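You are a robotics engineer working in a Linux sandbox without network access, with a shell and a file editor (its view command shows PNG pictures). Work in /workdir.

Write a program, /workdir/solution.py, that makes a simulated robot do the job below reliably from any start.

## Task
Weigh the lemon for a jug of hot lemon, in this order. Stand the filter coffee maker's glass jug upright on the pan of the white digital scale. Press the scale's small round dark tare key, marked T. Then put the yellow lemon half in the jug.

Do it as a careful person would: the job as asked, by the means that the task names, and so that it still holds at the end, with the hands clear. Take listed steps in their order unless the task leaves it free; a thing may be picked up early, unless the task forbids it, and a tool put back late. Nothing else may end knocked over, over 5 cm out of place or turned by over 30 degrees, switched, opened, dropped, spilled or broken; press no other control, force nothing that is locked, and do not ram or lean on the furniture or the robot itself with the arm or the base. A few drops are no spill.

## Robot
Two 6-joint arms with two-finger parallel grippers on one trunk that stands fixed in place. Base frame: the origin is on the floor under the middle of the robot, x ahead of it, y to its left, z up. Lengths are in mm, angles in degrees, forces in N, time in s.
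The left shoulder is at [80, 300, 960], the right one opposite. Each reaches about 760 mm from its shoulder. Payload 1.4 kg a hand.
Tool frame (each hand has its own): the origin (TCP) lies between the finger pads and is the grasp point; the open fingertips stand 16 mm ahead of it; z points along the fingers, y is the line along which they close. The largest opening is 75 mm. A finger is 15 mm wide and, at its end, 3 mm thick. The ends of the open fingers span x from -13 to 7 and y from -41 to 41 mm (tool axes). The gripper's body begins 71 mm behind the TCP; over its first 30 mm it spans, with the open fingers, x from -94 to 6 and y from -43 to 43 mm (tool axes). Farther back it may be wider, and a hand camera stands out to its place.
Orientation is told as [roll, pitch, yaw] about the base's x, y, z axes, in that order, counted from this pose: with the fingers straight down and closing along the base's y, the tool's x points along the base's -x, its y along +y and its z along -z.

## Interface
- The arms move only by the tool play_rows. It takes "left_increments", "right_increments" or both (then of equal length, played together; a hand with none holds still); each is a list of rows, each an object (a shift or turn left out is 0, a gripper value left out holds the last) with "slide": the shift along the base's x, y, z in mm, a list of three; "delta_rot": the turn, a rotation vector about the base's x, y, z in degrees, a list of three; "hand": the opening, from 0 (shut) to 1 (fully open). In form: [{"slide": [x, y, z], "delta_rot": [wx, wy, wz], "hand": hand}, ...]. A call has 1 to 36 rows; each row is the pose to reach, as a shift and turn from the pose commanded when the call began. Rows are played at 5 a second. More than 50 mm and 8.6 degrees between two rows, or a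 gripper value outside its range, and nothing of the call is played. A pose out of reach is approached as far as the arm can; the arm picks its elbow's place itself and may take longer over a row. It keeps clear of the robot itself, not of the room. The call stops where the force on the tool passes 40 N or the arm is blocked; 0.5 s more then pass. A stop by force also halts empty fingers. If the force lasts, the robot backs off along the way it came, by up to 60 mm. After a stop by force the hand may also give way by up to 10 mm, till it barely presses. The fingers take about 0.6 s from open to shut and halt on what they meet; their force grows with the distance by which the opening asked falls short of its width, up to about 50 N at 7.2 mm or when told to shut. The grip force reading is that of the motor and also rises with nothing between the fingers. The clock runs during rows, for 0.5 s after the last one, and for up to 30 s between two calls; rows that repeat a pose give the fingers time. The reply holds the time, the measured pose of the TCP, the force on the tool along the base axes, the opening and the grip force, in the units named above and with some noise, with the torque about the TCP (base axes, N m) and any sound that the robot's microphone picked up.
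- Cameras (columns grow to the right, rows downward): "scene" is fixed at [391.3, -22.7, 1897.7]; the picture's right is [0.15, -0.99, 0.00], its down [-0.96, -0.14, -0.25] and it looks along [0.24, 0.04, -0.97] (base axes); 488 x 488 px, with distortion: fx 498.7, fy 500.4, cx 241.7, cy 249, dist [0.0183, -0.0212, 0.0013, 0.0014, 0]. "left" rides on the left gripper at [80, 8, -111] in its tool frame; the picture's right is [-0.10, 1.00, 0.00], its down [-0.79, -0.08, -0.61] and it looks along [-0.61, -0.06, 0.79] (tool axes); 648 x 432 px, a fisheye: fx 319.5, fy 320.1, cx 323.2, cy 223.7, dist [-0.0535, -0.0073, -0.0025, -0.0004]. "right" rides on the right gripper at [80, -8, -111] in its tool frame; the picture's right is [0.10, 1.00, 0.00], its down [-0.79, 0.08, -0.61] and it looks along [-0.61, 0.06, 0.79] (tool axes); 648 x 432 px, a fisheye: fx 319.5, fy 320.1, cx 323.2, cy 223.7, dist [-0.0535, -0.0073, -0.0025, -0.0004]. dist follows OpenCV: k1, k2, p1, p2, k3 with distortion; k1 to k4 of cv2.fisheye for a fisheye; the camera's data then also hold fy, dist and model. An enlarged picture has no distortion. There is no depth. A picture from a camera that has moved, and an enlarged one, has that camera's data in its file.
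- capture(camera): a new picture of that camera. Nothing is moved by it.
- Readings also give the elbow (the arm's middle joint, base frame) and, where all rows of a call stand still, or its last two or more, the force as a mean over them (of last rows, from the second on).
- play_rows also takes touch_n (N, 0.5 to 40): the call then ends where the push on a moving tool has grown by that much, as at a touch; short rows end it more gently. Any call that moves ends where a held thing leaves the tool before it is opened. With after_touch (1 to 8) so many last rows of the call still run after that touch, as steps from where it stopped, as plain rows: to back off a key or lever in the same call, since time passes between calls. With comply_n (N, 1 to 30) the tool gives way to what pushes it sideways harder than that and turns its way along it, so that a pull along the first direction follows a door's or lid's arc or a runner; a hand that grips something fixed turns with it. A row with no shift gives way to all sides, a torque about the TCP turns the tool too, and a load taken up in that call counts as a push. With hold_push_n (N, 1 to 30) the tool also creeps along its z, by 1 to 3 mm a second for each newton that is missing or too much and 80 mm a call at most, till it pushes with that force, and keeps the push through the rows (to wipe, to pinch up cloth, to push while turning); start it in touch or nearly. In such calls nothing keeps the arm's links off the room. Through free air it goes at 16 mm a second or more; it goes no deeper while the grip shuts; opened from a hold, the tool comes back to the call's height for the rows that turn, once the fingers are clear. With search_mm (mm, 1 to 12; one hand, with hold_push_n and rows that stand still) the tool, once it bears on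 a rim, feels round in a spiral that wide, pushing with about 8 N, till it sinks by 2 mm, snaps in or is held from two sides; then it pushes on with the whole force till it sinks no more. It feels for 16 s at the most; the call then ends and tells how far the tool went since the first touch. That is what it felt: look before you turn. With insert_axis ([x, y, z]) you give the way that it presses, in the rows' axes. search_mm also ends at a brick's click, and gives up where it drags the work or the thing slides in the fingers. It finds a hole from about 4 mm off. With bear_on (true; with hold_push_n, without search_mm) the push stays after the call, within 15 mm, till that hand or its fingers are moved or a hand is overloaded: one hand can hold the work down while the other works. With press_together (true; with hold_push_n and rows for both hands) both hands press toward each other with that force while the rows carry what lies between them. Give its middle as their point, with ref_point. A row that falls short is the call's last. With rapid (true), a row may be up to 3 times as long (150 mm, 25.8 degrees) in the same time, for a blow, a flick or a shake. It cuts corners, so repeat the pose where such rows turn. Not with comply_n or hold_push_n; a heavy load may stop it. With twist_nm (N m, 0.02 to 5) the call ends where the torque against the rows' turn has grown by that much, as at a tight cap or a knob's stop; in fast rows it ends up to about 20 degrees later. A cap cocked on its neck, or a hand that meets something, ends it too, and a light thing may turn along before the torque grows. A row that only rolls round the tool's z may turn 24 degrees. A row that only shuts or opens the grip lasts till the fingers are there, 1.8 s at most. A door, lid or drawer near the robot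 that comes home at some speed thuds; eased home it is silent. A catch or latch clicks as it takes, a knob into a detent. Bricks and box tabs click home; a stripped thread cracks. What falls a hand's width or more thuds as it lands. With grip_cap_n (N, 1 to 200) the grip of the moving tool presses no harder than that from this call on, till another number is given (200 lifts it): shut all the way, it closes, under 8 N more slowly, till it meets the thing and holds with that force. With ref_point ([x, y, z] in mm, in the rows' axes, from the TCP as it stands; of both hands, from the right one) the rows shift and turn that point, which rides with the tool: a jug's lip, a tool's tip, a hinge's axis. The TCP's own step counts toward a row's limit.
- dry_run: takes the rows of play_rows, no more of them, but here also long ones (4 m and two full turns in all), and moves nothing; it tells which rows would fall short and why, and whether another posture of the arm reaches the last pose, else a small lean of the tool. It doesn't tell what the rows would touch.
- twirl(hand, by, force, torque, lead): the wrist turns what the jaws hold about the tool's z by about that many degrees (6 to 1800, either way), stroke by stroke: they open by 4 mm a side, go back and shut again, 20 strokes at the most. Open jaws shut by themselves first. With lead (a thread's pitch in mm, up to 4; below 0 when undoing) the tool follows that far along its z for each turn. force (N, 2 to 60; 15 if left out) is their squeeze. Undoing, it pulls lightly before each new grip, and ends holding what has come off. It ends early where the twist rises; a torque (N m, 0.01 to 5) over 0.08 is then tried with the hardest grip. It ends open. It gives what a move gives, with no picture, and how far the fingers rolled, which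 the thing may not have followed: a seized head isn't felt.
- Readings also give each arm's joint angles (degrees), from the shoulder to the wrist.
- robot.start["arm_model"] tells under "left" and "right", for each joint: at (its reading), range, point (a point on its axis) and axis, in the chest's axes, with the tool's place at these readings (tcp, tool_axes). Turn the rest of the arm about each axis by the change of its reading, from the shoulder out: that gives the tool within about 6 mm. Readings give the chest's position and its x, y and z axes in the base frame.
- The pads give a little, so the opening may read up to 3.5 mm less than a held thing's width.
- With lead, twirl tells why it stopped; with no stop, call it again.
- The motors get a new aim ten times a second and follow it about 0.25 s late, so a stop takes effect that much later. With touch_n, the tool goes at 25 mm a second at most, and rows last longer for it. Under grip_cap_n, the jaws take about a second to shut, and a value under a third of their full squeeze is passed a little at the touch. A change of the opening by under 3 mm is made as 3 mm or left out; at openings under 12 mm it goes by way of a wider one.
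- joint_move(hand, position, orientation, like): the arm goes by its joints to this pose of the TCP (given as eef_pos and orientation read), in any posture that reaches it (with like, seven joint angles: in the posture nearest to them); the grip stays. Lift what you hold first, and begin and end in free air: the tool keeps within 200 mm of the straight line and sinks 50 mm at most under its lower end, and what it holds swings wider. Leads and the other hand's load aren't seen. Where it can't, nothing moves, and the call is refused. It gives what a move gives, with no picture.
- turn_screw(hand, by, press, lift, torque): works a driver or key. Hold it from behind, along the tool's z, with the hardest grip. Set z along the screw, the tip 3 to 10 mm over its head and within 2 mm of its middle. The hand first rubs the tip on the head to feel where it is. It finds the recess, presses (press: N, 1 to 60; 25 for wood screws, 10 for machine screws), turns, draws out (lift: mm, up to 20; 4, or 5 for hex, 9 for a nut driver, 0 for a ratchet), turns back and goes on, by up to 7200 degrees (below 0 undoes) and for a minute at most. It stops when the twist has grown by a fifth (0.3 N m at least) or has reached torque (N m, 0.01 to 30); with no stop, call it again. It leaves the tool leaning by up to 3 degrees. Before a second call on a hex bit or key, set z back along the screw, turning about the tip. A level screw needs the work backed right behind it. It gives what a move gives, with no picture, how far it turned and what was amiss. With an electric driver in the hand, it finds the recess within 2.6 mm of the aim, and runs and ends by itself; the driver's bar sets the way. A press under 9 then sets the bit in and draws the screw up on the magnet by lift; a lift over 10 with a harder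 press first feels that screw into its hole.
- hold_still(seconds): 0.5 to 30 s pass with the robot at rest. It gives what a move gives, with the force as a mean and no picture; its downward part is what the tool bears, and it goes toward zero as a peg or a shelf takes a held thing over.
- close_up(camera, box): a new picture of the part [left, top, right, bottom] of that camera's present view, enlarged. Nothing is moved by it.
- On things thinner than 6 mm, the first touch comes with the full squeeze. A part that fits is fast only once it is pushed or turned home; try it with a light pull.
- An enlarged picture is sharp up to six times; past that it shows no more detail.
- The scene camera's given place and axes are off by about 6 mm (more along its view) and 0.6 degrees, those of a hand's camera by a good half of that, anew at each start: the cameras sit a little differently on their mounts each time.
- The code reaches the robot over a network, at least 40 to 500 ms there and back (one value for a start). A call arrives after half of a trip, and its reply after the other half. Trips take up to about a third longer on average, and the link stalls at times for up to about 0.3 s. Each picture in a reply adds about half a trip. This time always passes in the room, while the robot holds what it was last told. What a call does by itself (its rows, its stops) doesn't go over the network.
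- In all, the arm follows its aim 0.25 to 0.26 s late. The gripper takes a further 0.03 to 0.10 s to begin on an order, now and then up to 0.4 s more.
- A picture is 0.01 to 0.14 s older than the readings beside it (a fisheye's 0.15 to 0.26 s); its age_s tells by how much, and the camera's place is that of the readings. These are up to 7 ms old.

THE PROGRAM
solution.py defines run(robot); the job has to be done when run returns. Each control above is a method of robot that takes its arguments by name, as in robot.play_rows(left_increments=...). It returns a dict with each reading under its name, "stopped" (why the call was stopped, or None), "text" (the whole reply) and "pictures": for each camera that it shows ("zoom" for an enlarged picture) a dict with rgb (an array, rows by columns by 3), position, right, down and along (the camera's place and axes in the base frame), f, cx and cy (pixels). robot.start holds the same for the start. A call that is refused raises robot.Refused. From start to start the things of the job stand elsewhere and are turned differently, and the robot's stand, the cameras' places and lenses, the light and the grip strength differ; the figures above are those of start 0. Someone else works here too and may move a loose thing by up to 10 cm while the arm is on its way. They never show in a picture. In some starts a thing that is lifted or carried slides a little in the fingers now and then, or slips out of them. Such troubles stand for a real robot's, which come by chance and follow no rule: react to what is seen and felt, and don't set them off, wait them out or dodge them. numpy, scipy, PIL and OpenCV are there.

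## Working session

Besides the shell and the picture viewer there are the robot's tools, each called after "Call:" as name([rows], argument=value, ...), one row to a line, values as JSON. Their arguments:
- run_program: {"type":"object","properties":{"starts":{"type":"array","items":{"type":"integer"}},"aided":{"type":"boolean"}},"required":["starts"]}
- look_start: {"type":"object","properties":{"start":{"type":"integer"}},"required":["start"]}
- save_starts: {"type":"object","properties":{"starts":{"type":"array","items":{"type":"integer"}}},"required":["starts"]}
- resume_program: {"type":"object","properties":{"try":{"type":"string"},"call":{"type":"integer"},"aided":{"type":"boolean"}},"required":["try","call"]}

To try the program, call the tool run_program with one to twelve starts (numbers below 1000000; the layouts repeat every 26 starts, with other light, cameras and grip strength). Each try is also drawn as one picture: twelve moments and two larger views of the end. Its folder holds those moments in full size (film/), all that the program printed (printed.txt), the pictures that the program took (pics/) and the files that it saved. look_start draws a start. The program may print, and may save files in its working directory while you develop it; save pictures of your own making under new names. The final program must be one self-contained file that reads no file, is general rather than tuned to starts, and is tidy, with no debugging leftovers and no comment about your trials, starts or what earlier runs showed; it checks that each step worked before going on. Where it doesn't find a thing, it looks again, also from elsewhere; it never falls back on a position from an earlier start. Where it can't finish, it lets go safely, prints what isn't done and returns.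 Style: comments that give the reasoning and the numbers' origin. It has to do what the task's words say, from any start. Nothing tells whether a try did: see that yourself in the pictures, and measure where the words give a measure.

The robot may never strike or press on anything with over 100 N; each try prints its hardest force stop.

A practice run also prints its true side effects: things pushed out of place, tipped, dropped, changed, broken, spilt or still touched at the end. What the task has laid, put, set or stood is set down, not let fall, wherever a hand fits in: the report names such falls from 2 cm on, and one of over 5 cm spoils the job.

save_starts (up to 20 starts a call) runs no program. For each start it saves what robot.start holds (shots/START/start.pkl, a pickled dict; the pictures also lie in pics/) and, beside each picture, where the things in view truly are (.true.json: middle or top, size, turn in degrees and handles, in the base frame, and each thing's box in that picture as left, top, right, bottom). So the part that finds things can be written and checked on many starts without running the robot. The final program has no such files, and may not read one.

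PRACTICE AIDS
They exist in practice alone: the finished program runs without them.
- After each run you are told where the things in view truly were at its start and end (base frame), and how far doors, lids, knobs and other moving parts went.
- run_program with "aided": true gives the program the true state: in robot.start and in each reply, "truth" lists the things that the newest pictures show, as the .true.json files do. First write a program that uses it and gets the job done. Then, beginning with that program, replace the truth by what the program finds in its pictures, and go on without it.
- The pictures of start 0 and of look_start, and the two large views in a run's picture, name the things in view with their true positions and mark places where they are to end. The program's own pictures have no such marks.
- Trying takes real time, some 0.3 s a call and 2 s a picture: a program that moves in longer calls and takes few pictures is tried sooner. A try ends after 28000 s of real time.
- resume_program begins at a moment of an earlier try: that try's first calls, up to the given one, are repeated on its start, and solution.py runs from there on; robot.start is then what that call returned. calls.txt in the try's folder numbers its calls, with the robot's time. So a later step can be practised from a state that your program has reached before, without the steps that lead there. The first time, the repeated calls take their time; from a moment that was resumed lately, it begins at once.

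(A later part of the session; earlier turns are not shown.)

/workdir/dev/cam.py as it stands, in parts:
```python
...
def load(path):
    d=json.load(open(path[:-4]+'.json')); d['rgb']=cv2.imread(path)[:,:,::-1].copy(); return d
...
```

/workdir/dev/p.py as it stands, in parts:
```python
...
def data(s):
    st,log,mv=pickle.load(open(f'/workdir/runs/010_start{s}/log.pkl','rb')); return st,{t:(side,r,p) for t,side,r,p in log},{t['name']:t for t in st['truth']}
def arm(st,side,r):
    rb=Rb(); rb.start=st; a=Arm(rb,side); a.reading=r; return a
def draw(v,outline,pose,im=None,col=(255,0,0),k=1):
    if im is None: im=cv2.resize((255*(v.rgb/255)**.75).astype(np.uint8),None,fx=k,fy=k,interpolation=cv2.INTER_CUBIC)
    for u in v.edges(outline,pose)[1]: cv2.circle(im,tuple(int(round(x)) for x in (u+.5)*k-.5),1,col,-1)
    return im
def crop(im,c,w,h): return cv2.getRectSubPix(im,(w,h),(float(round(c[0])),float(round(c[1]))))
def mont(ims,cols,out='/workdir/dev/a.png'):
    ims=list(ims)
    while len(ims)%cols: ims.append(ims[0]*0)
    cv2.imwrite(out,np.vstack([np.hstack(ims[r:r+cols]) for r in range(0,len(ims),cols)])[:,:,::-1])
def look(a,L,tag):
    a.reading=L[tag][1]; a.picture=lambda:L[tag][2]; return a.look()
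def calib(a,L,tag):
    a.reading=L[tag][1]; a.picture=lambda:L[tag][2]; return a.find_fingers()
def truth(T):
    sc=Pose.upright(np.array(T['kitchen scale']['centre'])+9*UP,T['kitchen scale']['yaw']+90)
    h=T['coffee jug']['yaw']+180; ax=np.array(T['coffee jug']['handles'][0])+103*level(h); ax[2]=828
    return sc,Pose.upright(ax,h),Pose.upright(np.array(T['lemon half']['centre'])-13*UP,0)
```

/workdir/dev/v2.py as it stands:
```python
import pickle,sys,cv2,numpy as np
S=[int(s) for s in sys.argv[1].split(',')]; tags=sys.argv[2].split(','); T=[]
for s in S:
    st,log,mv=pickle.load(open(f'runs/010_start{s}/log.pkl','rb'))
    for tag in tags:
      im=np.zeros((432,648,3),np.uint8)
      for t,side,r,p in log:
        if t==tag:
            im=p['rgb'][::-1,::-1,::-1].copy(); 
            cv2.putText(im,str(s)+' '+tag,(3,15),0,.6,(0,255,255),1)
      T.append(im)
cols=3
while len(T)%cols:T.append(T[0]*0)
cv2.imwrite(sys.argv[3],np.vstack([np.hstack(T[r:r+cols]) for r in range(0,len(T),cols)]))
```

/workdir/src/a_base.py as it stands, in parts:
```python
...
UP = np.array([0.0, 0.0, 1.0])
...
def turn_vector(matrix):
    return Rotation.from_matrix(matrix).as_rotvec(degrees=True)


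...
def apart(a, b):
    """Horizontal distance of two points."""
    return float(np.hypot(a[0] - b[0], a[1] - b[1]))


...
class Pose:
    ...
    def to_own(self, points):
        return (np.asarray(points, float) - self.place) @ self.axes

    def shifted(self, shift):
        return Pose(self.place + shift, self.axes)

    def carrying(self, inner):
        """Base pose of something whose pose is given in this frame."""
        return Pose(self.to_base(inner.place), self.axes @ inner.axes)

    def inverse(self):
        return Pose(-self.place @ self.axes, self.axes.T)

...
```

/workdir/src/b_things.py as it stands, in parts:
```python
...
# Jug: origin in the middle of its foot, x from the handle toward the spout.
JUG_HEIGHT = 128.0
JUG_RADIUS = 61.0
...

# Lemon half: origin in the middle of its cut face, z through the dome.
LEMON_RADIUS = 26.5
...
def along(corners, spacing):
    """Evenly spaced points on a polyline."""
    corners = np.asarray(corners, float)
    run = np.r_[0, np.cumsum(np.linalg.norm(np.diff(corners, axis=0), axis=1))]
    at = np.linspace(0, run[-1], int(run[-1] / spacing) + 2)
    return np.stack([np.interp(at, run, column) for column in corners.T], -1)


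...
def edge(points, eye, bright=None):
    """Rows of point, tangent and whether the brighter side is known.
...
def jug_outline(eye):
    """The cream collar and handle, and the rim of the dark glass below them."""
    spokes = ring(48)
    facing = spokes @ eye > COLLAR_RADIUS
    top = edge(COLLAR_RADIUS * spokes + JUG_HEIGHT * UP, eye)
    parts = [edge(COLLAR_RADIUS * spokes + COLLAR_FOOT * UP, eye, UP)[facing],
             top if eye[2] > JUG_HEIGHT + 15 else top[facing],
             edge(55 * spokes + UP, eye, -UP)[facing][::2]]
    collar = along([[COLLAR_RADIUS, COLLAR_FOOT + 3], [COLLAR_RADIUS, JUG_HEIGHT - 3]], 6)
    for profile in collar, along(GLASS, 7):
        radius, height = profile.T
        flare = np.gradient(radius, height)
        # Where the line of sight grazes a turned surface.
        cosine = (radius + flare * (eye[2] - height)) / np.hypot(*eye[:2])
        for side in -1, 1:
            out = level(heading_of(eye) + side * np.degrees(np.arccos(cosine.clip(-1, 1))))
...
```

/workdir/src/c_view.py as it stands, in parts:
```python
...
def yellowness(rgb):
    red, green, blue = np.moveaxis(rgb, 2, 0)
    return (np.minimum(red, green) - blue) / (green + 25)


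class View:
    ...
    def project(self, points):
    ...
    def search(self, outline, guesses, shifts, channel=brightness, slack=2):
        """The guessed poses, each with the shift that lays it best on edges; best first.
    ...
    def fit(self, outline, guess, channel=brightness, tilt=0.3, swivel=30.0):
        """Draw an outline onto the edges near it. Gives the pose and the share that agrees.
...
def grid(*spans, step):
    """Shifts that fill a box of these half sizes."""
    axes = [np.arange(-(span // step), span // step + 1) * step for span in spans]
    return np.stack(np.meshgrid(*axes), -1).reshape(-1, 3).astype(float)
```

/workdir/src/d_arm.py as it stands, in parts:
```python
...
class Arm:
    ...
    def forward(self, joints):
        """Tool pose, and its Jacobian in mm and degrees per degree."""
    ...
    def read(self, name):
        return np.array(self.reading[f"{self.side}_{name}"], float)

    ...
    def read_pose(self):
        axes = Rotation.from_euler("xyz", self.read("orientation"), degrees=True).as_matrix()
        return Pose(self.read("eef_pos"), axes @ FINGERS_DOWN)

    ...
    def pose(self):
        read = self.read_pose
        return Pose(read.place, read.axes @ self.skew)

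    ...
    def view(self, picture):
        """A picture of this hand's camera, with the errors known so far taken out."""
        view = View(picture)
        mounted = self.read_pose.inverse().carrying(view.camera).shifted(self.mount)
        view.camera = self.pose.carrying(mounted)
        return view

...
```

View /workdir/dev/a.png

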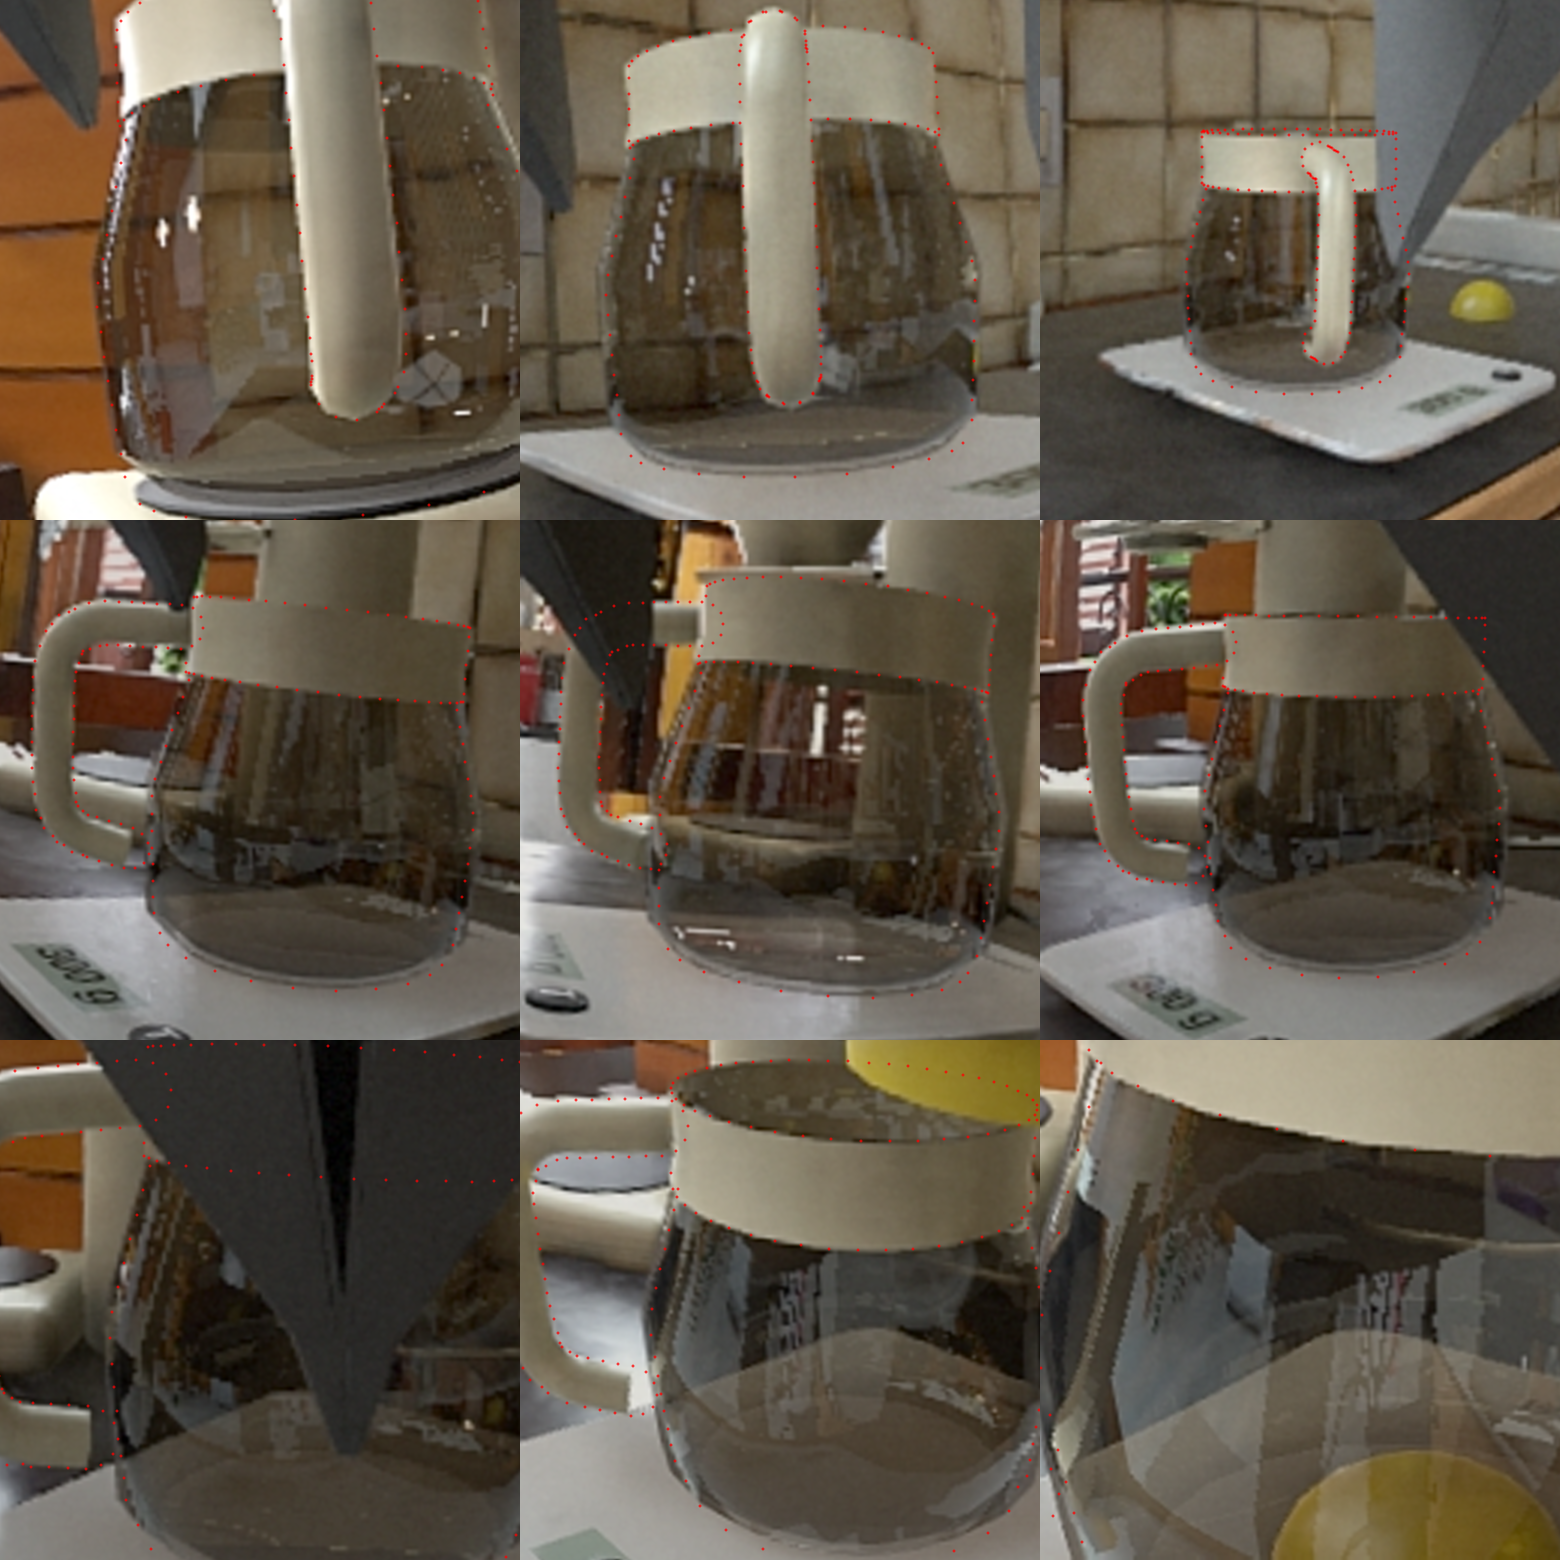

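```bash
cd /workdir && python3 - <<'E'
s=open('src/b_things.py').read()
i=s.index('JUG_HEIGHT = 128.0'); j=s.index('# Lemon half')
s=s[:i]+'''JUG_HEIGHT = 129.0
JUG_RADIUS = 61.0
COLLAR_RADIUS, COLLAR_FOOT = 52.2, 102.0
MOUTH_RADIUS = 47.0
GLASS = np.array([[57.7, 8], [61, 57], [50.5, 99]])  # radius, height
HANDLE = np.array([[55, 118], [87, 115.5], [99, 109], [102.6, 96], [100.4, 60],
                   [97.5, 41], [89.6, 35], [72, 32]])  # its middle line, likewise
HANDLE_RADIUS = 8.0

'''+s[j:]
s=s.replace('edge(55 * spokes + UP, eye, -UP)','edge(52 * spokes + 2 * UP, eye, -UP)')
open('src/b_things.py','w').write(s)
E
cat > dev/t8.py <<'E'
exec(open('dev/p.py').read())
R=[]
for s in S:
    st,L,T=data(s); sc,jug,lem=truth(T)
    a=arm(st,'right',st); calib(a,L,'park')
    for tag in('park','key80','key30'):
        v=look(a,L,tag); P,q=v.fit(scale_outline,v.search(scale_outline,[sc],grid(36,36,36,step=3))[0],tilt=5)
        true=sc.carrying(P.inverse().carrying(a.pose)); R.append((s,tag,a.read_pose,true,a.joints,a))
        print(s,tag,round(q,2),'man err',turn_vector(true.axes@a.pose.axes.T),'skew',turn_vector(a.read_pose.axes.T@true.axes),'pos',true.place-a.read_pose.place) if s in(3,6,22) else 0
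E=np.array([turn_vector(t.axes@r[5].pose.axes.T) for r in R for t in[r[3]]])
A=[];B=[]
for s,tag,rd,true,j,a in R:
    w=np.radians(turn_vector(true.axes@rd.axes.T)); A.append(np.c_[np.array([np.cross(w,ax) for ax in rd.axes.T]).T,np.eye(3)]); B.append(true.place-rd.place)
x=np.linalg.lstsq(np.vstack(A),np.concatenate(B),rcond=None)[0]; print(x,np.std(B,0),(np.array(B)-np.array(A)@x).std(0))
print(a.zero_pose.to_own(a.pivots), a.spindles@a.zero_pose.axes)
E
python3 dev/t8.py
```

```text
3 park 0.79 man err [ 1.   0.2 -0. ] skew [-1.7 -0.2 -1.3] pos [-1.  -1.   0.7]
3 key80 0.74 man err [ 0.7  0.2 -0.3] skew [-1.5 -0.6 -0.9] pos [-0.8 -4.1  0.2]
3 key30 0.7 man err [ 0.1  0.7 -1. ] skew [-1.4 -0.5 -1. ] pos [-0.8 -3.7  0.7]
6 park 0.76 man err [ 0.3  0.1 -0.6] skew [ 0.7  3.3 -1.1] pos [ 0.3  0.  -8.5]
6 key80 0.72 man err [ 0.7  0.1 -0.4] skew [ 0.6  3.4 -0.7] pos [ 0.6 -5.  -8.9]
6 key30 0.7 man err [ 0.5  0.1 -0.6] skew [ 0.5  3.2 -0.8] pos [ 1.8 -4.6 -9.8]
22 park 0.76 man err [ 0.1  0.2 -0.4] skew [-0.4  4.7 -0.3] pos [  3.4  -2.1 -14.9]
22 key80 0.73 man err [ 0.7  0.3 -0.4] skew [-0.9  4.5  0.4] pos [ -0.1  -5.5 -13.8]
22 key30 0.66 man err [ 0.  -0.1 -0.7] skew [-1.1  4.5  0.3] pos [  0.4  -5.7 -12.2]
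[-66.5  -7.2  75.2  -0.1  -2.9  -0.9] [1.6 2.5 6.3] [2.5 3.9 2.6]
[[ 338.5    1.9  -36.8]
 [ 318.2    1.8  -77.6]
 [ 197.7    1.2 -312.5]
 [ -44.    -0.  -240.3]
 [ -83.5   -0.2 -166.3]
 [ -44.1   -0.  -131. ]] [[-0. -0. -1.]
 [-0.  1. -0.]
 [-0.  1. -0.]
 [-0.  1. -0.]
 [ 1.  0. -0.]
 [ 0. -0.  1.]]
```

```bash
cd /workdir && cat > dev/t9.py <<'E'
exec(open('dev/p.py').read())
def blobs(view):
    red,green,blue=np.moveaxis(cv2.GaussianBlur(view.rgb,(0,0),1),2,0)
    m=((yellowness(np.dstack([red,green,blue]))>.5)&(green>.65*red)&(green<1.1*red)).astype(np.uint8)*view.free
    n,lab,stats,c=cv2.connectedComponentsWithStats(cv2.morphologyEx(m,cv2.MORPH_OPEN,np.ones((3,3))))
    return [(stats[i,4],c[i]) for i in range(1,n) if stats[i,4]>40]
ims=[]
for s in S:
    st,L,T=data(s); sc,jug,lem=truth(T)
    if s in(12,16,20): lem.place[:2]={12:(640,-184),16:(647,-401),20:(611,-462)}[s]
    a=arm(st,'right',st); calib(a,L,'park')
    v=look(a,L,'key30'); P,q=v.fit(scale_outline,v.search(scale_outline,[sc],grid(36,36,36,step=3))[0],tilt=5)
    true=sc.carrying(P.inverse().carrying(a.pose)); sk=a.read_pose.axes.T@true.axes; off=true.place-a.pose.place; print(s,end=' ')
    for tag in('park','lem80','lem35','lem55'):
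        v=look(a,L,tag); g=v.search(lemon_outline,[lem],grid(36,30,30,step=3),yellowness)[0]; P,q=v.fit(lemon_outline,g,yellowness)
        print(turn_vector(a.skew@sk.T),P.place+off-lem.place,round(q,2),len(blobs(v)),end=' | ')
        if tag in('lem35',): 
            im=crop(draw(v,lemon_outline,P,k=3),3*v.project(P.place+10*UP),380,280)[::-1,::-1]; y=(yellowness(v.rgb)*255).clip(0,255).astype(np.uint8); y=cv2.resize(np.dstack([y]*3),(380,280))[::-1,::-1]; ims+=[im,y]
    print()
mont(ims[:20],4)
E
python3 dev/t9.py
```

```text
3 [ 0.3  0.1 -1. ] [-11.5  -0.3   6.7] 0.71 1 | [-0.1  0.6 -0.2] [-3.2 -2.7  4. ] 0.76 1 | [ 0.2 -0.4  0.1] [-0.1 -2.3  2.6] 0.62 1 | [0.5 0.3 0.1] [-1.  -2.5  3.2] 0.73 1 | 
6 [-0.1 -0.  -1. ] [-13.8  -5.4   7.8] 0.82 1 | [ 0.6  0.4 -1.1] [-1.2 -6.4  1.2] 0.8 1 | [ 0.1 -0.2 -1.1] [ 1.6 -5.2 -0.5] 0.72 1 | [ 0.8 -0.  -1. ] [ 0.8 -6.1  1.4] 0.75 1 | 
8 [-0.  -0.2 -1. ] [-11.9  -4.3   9.5] 0.88 1 | [ 0.7 -0.2 -1.1] [-0.9 -4.9  2.6] 0.8 1 | [ 0.2 -1.2 -1. ] [ 3.  -2.5 -1. ] 0.71 1 | [ 0.5 -0.7 -1. ] [ 1.7 -3.8  1.2] 0.72 1 | 
12 [-0.1 -0.1 -0.9] [ 43.2 -20.4  14.7] 0.74 1 | [ 0.8  0.5 -0.6] [ 70.7 -15.4   3. ] 0.81 1 | [ 7.2 -3.4  3.7] [ 8.2  2.8 -3. ] 0.62 1 | [ 9.5 -6.7  4.3] [14.2  3.2 -5.6] 0.78 1 | 
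13 [-0.1  0.3 -1. ] [-20.7   2.4  11.7] 0.75 1 | [0.4 0.7 0.4] [-4.  -5.7  2.7] 0.8 1 | [-0.1 -0.1  0.5] [ 1.2 -5.4  0.1] 0.62 1 | [0.5 0.5 0.9] [-0.3 -4.1  2.5] 0.74 1 | 
16 [ 0.1 -0.1 -0.7] [-111.9   -3.7    9.5] 0.77 1 | [ 0.1  0.1 -0.7] [-45.9  -5.2   1.5] 0.74 1 | [ 0.4 -0.3 -0.4] [-0.2 -0.8 -0.2] 0.61 1 | [ 0.5 -0.1 -0.5] [-2.  -1.2  1.1] 0.68 1 | 
18 [ 0.1 -0.2 -0.5] [-12.6  10.2   4.9] 0.78 1 | [-0.3  0.  -0.2] [-0.5 -0.5  1.3] 0.72 1 | [-0.2 -0.6  0. ] [ 1.6 -1.8  0.9] 0.74 1 | [-0.1 -0.5  0.1] [1.5 1.5 1.7] 0.77 1 | 
19 [-0.9 -0.4  0.2] [-32.9   2.8  14.3] 0.65 1 | [0.1 0.3 0.4] [-4.6 -2.   0.9] 0.74 1 | [ 0.6 -0.6  1.1] [-0.7 -1.4 -0.4] 0.74 1 | [0.3 0.1 0.6] [-0.2 -1.5 -0.1] 0.75 1 | 
20 [-0.4 -0.6 -0.6] [-62.3  25.9  10. ] 0.81 1 | [-0.3  0.2 -0.3] [-54.9  16.4   0.9] 0.81 1 | [-0.5 -0.5 -0.7] [ 0.4 -0.2 -0.4] 0.72 1 | [-0.6 -0.3 -0.3] [-0.6  1.8  1. ] 0.7 1 | 
22 [ 0.5  0.1 -1. ] [-28.5   0.7  14.6] 0.75 1 | [ 0.7  0.1 -1.2] [-2.6 -7.   5.5] 0.76 1 | [ 1.4 -0.9  0.1] [ 3.  -6.5  2.6] 0.61 1 | [ 0.8 -0.2 -0.6] [ 1.3 -6.7  4.4] 0.78 1 | 
25 [-0.4 -0.2 -0.4] [-16.7   6.4   6.9] 0.73 1 | [-0.3  0.1 -0.5] [-3.7 -1.9  2.4] 0.79 1 | [-0.2 -0.5 -0.4] [-0.  -1.7  0.5] 0.7 1 | [-0.2 -0.2  0. ] [-1.3  1.   1.6] 0.75 1 | 
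27 [ 0.8  0.5 -0.8] [-10.3  -4.8   7.1] 0.84 1 | [ 1.   0.9 -0.6] [-2.7 -5.8  1.7] 0.77 1 | [ 2.5 -0.1 -0.3] [ 2.4 -5.2 -0.8] 0.67 1 | [ 1.3  0.3 -0.4] [ 0.3 -3.9  1.4] 0.75 1 | 
```

View /workdir/dev/a.png

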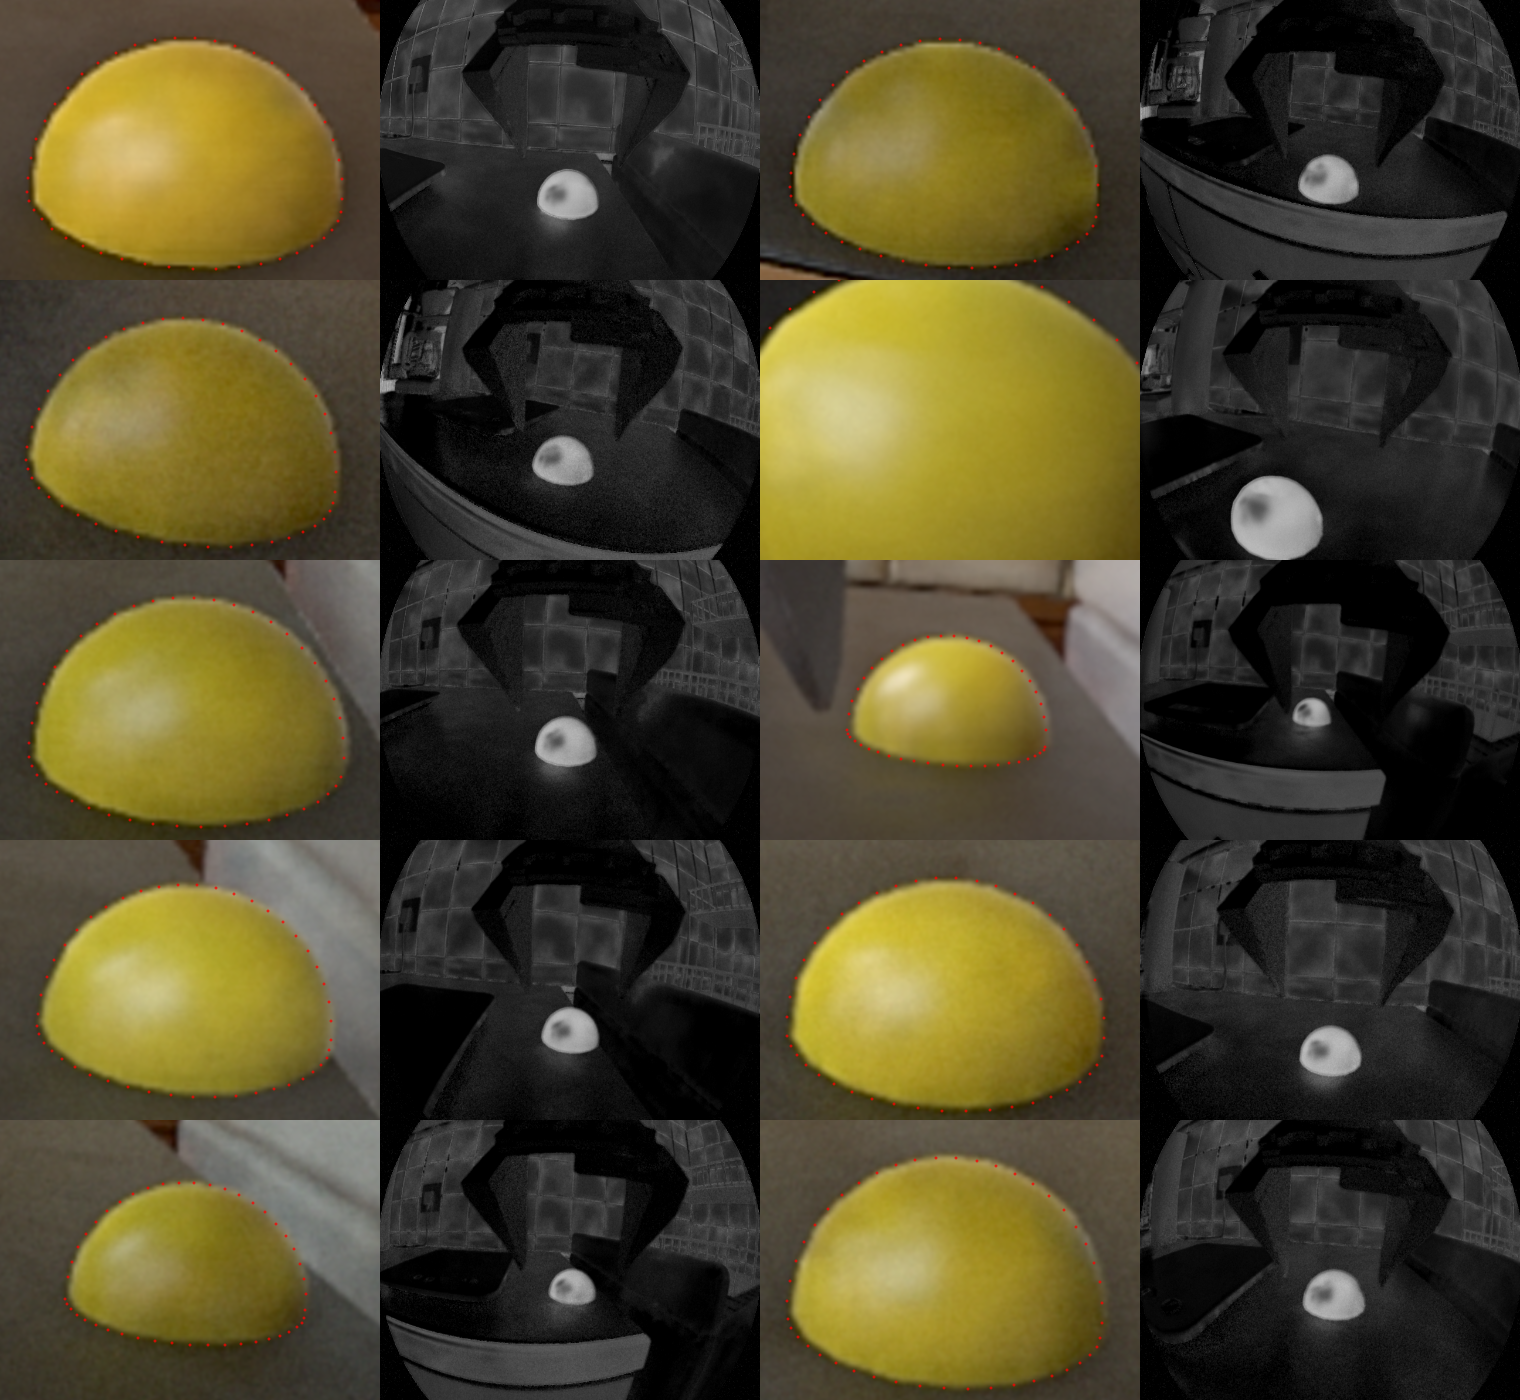

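```bash
cd /workdir && python3 dev/v2.py 12 lem80,lem35,lem55 dev/a.png; cat runs/010_start12/calls.txt | tail -8 | cut -c1-300
```

```text
19 25.9 s capture
20 27.7 s play_rows
21 30.3 s play_rows
22 30.6 s capture
23 32.3 s play_rows
24 32.8 s capture
25 34.2 s play_rows
26 34.4 s capture
```

View /workdir/dev/a.png

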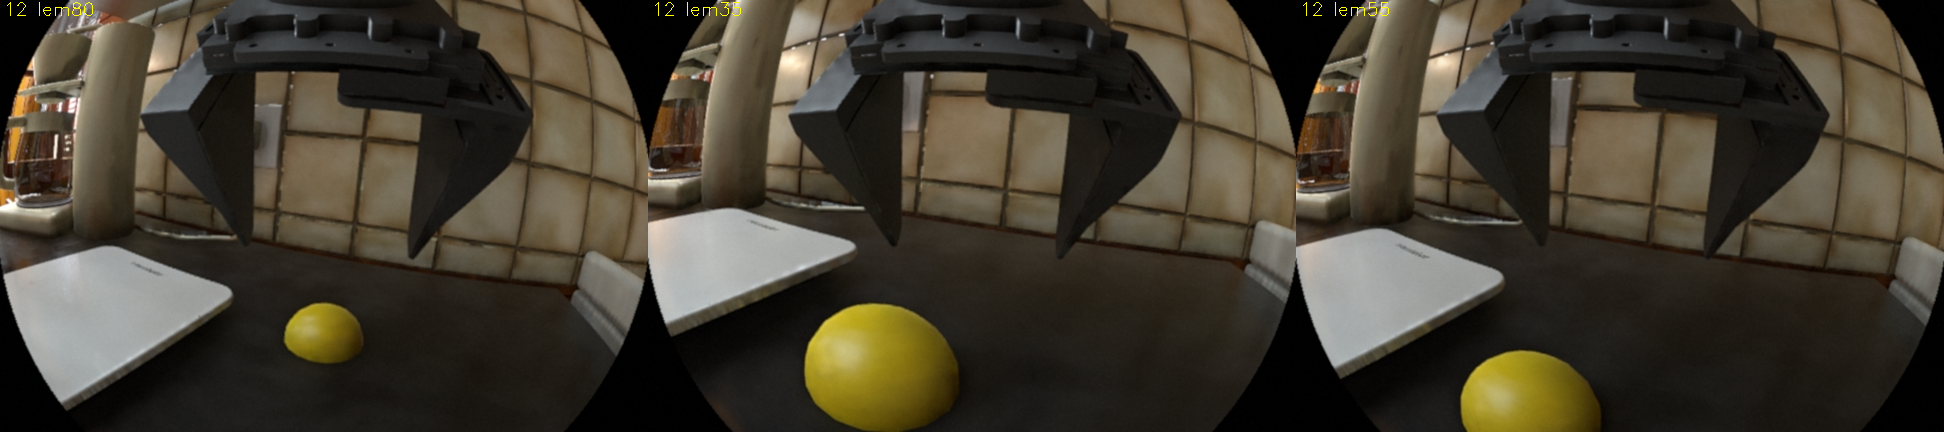

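```bash
cd /workdir
cat > dev/t10.py <<'E'
exec(open('dev/p.py').read())
ims=[]
for s,tags in ((18,('park','lem80','lem35')),(20,('park','lem80','lem35'))):
    st,L,T=data(s); sc,jug,lem=truth(T)
    a=arm(st,'right',st); calib(a,L,'park')
    v=look(a,L,'key30'); P,q=v.fit(scale_outline,v.search(scale_outline,[sc],grid(36,36,36,step=3))[0],tilt=5)
    true=sc.carrying(P.inverse().carrying(a.pose)); a.skew=a.read_pose.axes.T@true.axes; off=true.place-a.pose.place
    for tag in tags:
        a.reading=L[tag][1]; v=a.view(L[tag][2]); v.camera=v.camera.shifted(off); im=(255*(v.rgb/255)**.7).astype(np.uint8)
        for (y,z),col in (((-500,790),(255,0,0)),((-520,790),(0,255,0)),((-525,840),(0,0,255))):
            for u in v.project(along([[490,y,z],[950,y,z]],15)): cv2.circle(im,tuple(int(round(x)) for x in u),1,col,-1)
        ims.append(cv2.resize(im[:260,:330][::-1,::-1],None,fx=2,fy=2))
mont(ims,3)
E
python3 dev/t10.py; ls runs/009_start0 runs/009_start0/film
```

```text
runs/009_start0:
calls.txt
film
film.png
pics
printed.txt
solution.py

runs/009_start0/film:
00_67s.png
01_73s.png
02_73s.png
03_80s.png
04_86s.png
05_86s.png
06_92s.png
07_92s.png
08_99s.png
09_106s.png
10_106s.png
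11_107s.png
```

View /workdir/dev/a.png

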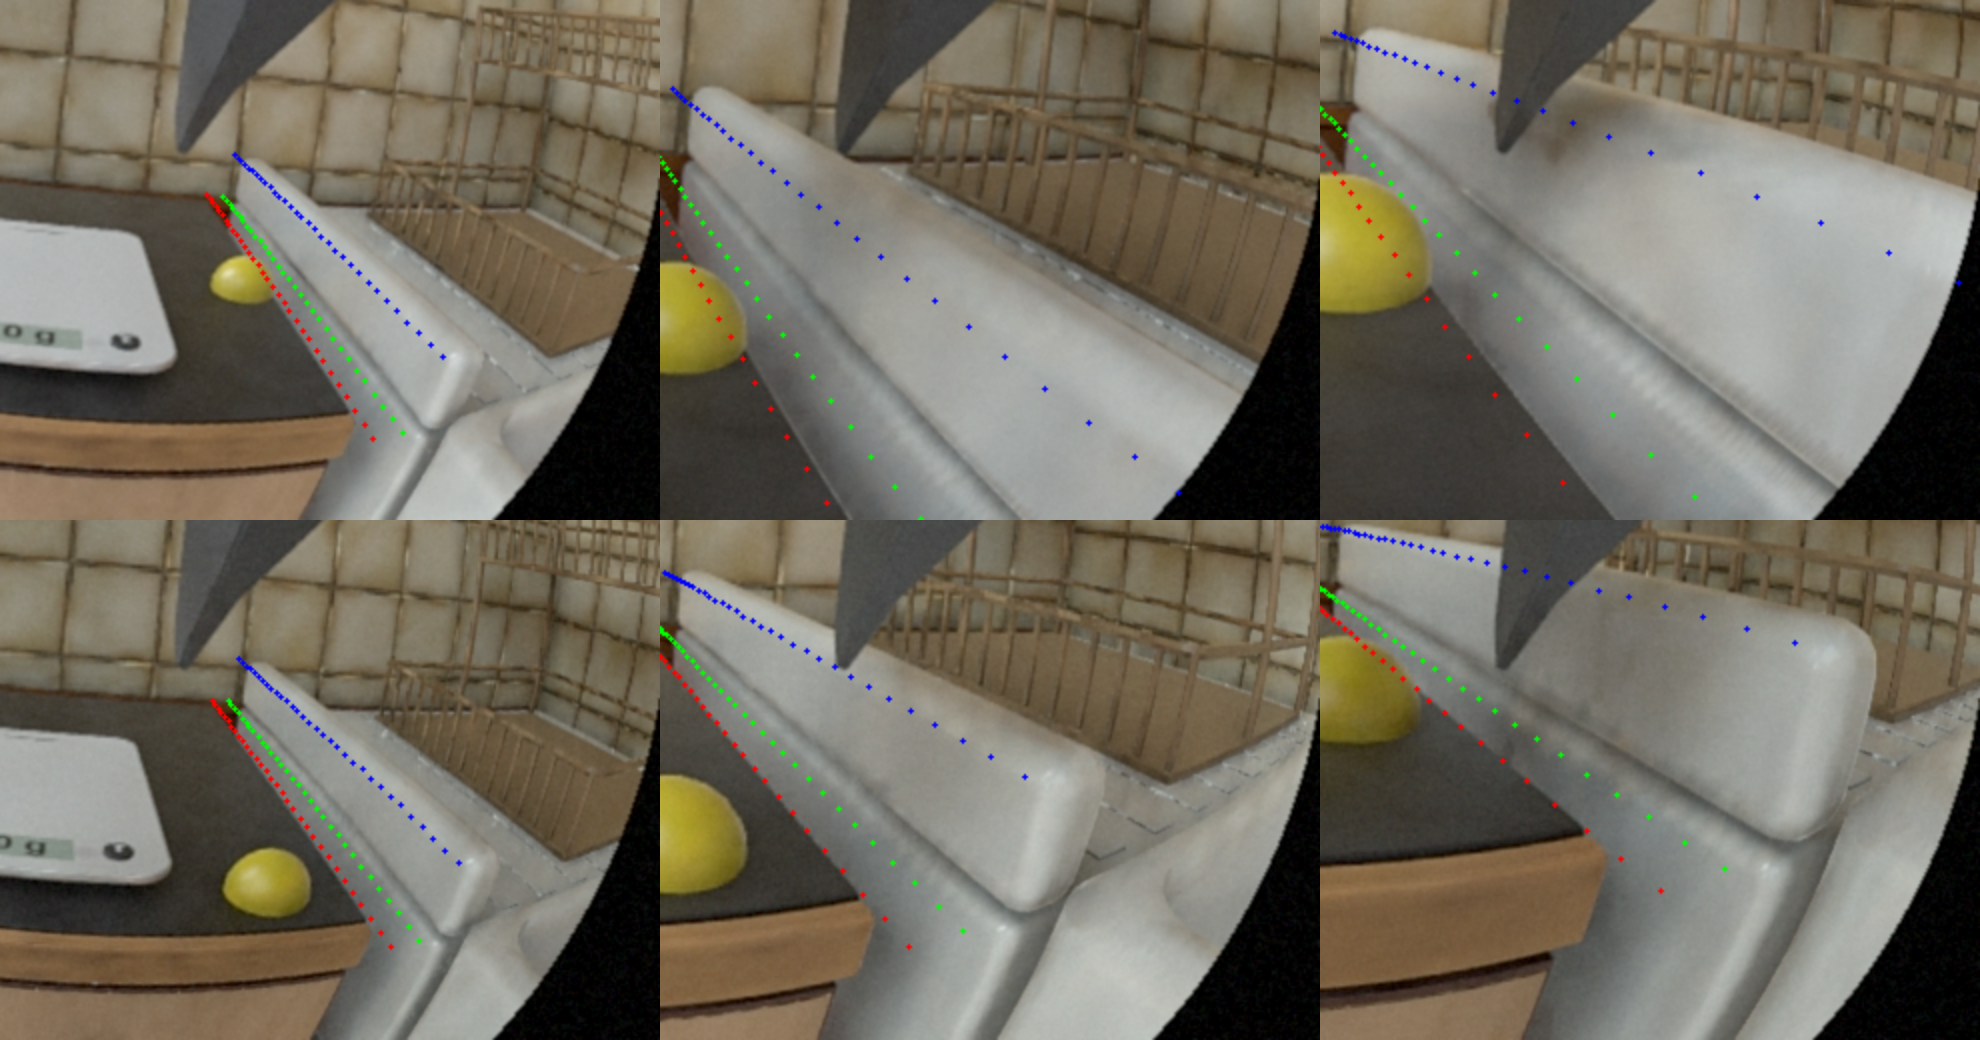

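```bash
cd /workdir && cat > dev/t11.py <<'E'
exec(open('dev/p.py').read())
np.set_printoptions(precision=2)
R=[]
for s in S:
    st,log,mv=pickle.load(open(f'runs/010_start{s}/log.pkl','rb'))
    for side,j0,j1,cmd,trail in mv:
        a=arm(st,side,st); p=a.forward(j1)[0]; R.append((s,side=='left',apart(p.place,a.pivots[0]),*(j1-j0),*(cmd-j1),*np.sign(trail)))
R=np.array(R)
for j in range(6):
    d,lag,sg=R[:,3+j],R[:,9+j],R[:,15+j]; m=abs(d)>2; o=[]
    for lo,hi in((400,520),(520,600),(600,680),(680,800)):
        k=m&(R[:,2]>lo)&(R[:,2]<=hi)
        o.append(' '.join(f'{lag[k&(sg==x)].mean():5.2f}±{lag[k&(sg==x)].std():.2f}({(k&(sg==x)).sum()})' for x in(1,-1) if (k&(sg==x)).sum()))
    print(j,' | '.join(o))
for s in S:
    print(s,[ [round(float(np.mean((R[:,9+j]*R[:,15+j])[(R[:,0]==s)&(R[:,1]==h)&(abs(R[:,3+j])>2)])),2) for j in(1,2,3)] for h in(1,0)])
E
python3 dev/t11.py 2>/dev/null
```

```text
0  0.20±0.15(14) -0.18±0.14(31) |  0.20±0.05(9) -0.19±0.10(9) |  0.21±0.09(4) -0.21±0.08(7) |  0.12±0.10(2)
1  0.63±0.18(32) -0.56±0.19(34) |  0.73±0.23(26) -0.87±0.19(7) |  0.90±0.22(17) |  0.66±0.45(2)
2  0.33±0.18(34) -0.53±0.26(33) |  0.27±0.27(4) -0.57±0.34(25) | -0.81±0.45(23) |  1.49±0.00(1)  0.42±0.79(2)
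3  0.48±0.33(41) -0.35±0.32(26) |  0.38±0.33(18) -0.46±0.28(18) |  0.36±0.43(22) -0.54±0.09(3) |  0.03±0.45(4) -0.80±0.72(2)
4  0.27±0.22(15) -0.27±0.21(31) |  0.29±0.12(6) -0.32±0.15(13) |  0.11±0.19(4) -0.24±0.12(7) | -0.30±0.08(2)
5  0.23±0.10(15) -0.25±0.14(29) |  0.20±0.14(6) -0.27±0.11(8) |  0.25±0.13(4) -0.35±0.07(4) | -0.30±0.01(2)
3 [[0.61, 0.47, 0.18], [0.72, 0.46, 0.2]]
6 [[0.63, 0.52, 0.73], [0.72, 0.57, 0.51]]
8 [[0.62, 0.53, 0.6], [0.76, 0.42, 0.16]]
12 [[0.58, 0.54, 0.45], [0.86, 0.6, 0.34]]
13 [[0.59, 0.41, 0.44], [0.78, 0.58, 0.48]]
16 [[0.42, 0.36, 0.32], [0.57, 0.37, 0.34]]
18 [[0.46, 0.52, 0.13], [0.77, 0.66, 0.31]]
19 [[0.75, 0.62, 0.43], [0.79, 0.66, 0.47]]
20 [[0.47, 0.47, 0.37], [0.74, 0.37, 0.52]]
22 [[0.69, 0.48, 0.58], [0.9, 0.79, 0.61]]
25 [[0.72, 0.68, 0.45], [0.73, 0.64, 0.39]]
27 [[0.66, 0.44, 0.49], [0.74, 0.35, 0.1]]
```

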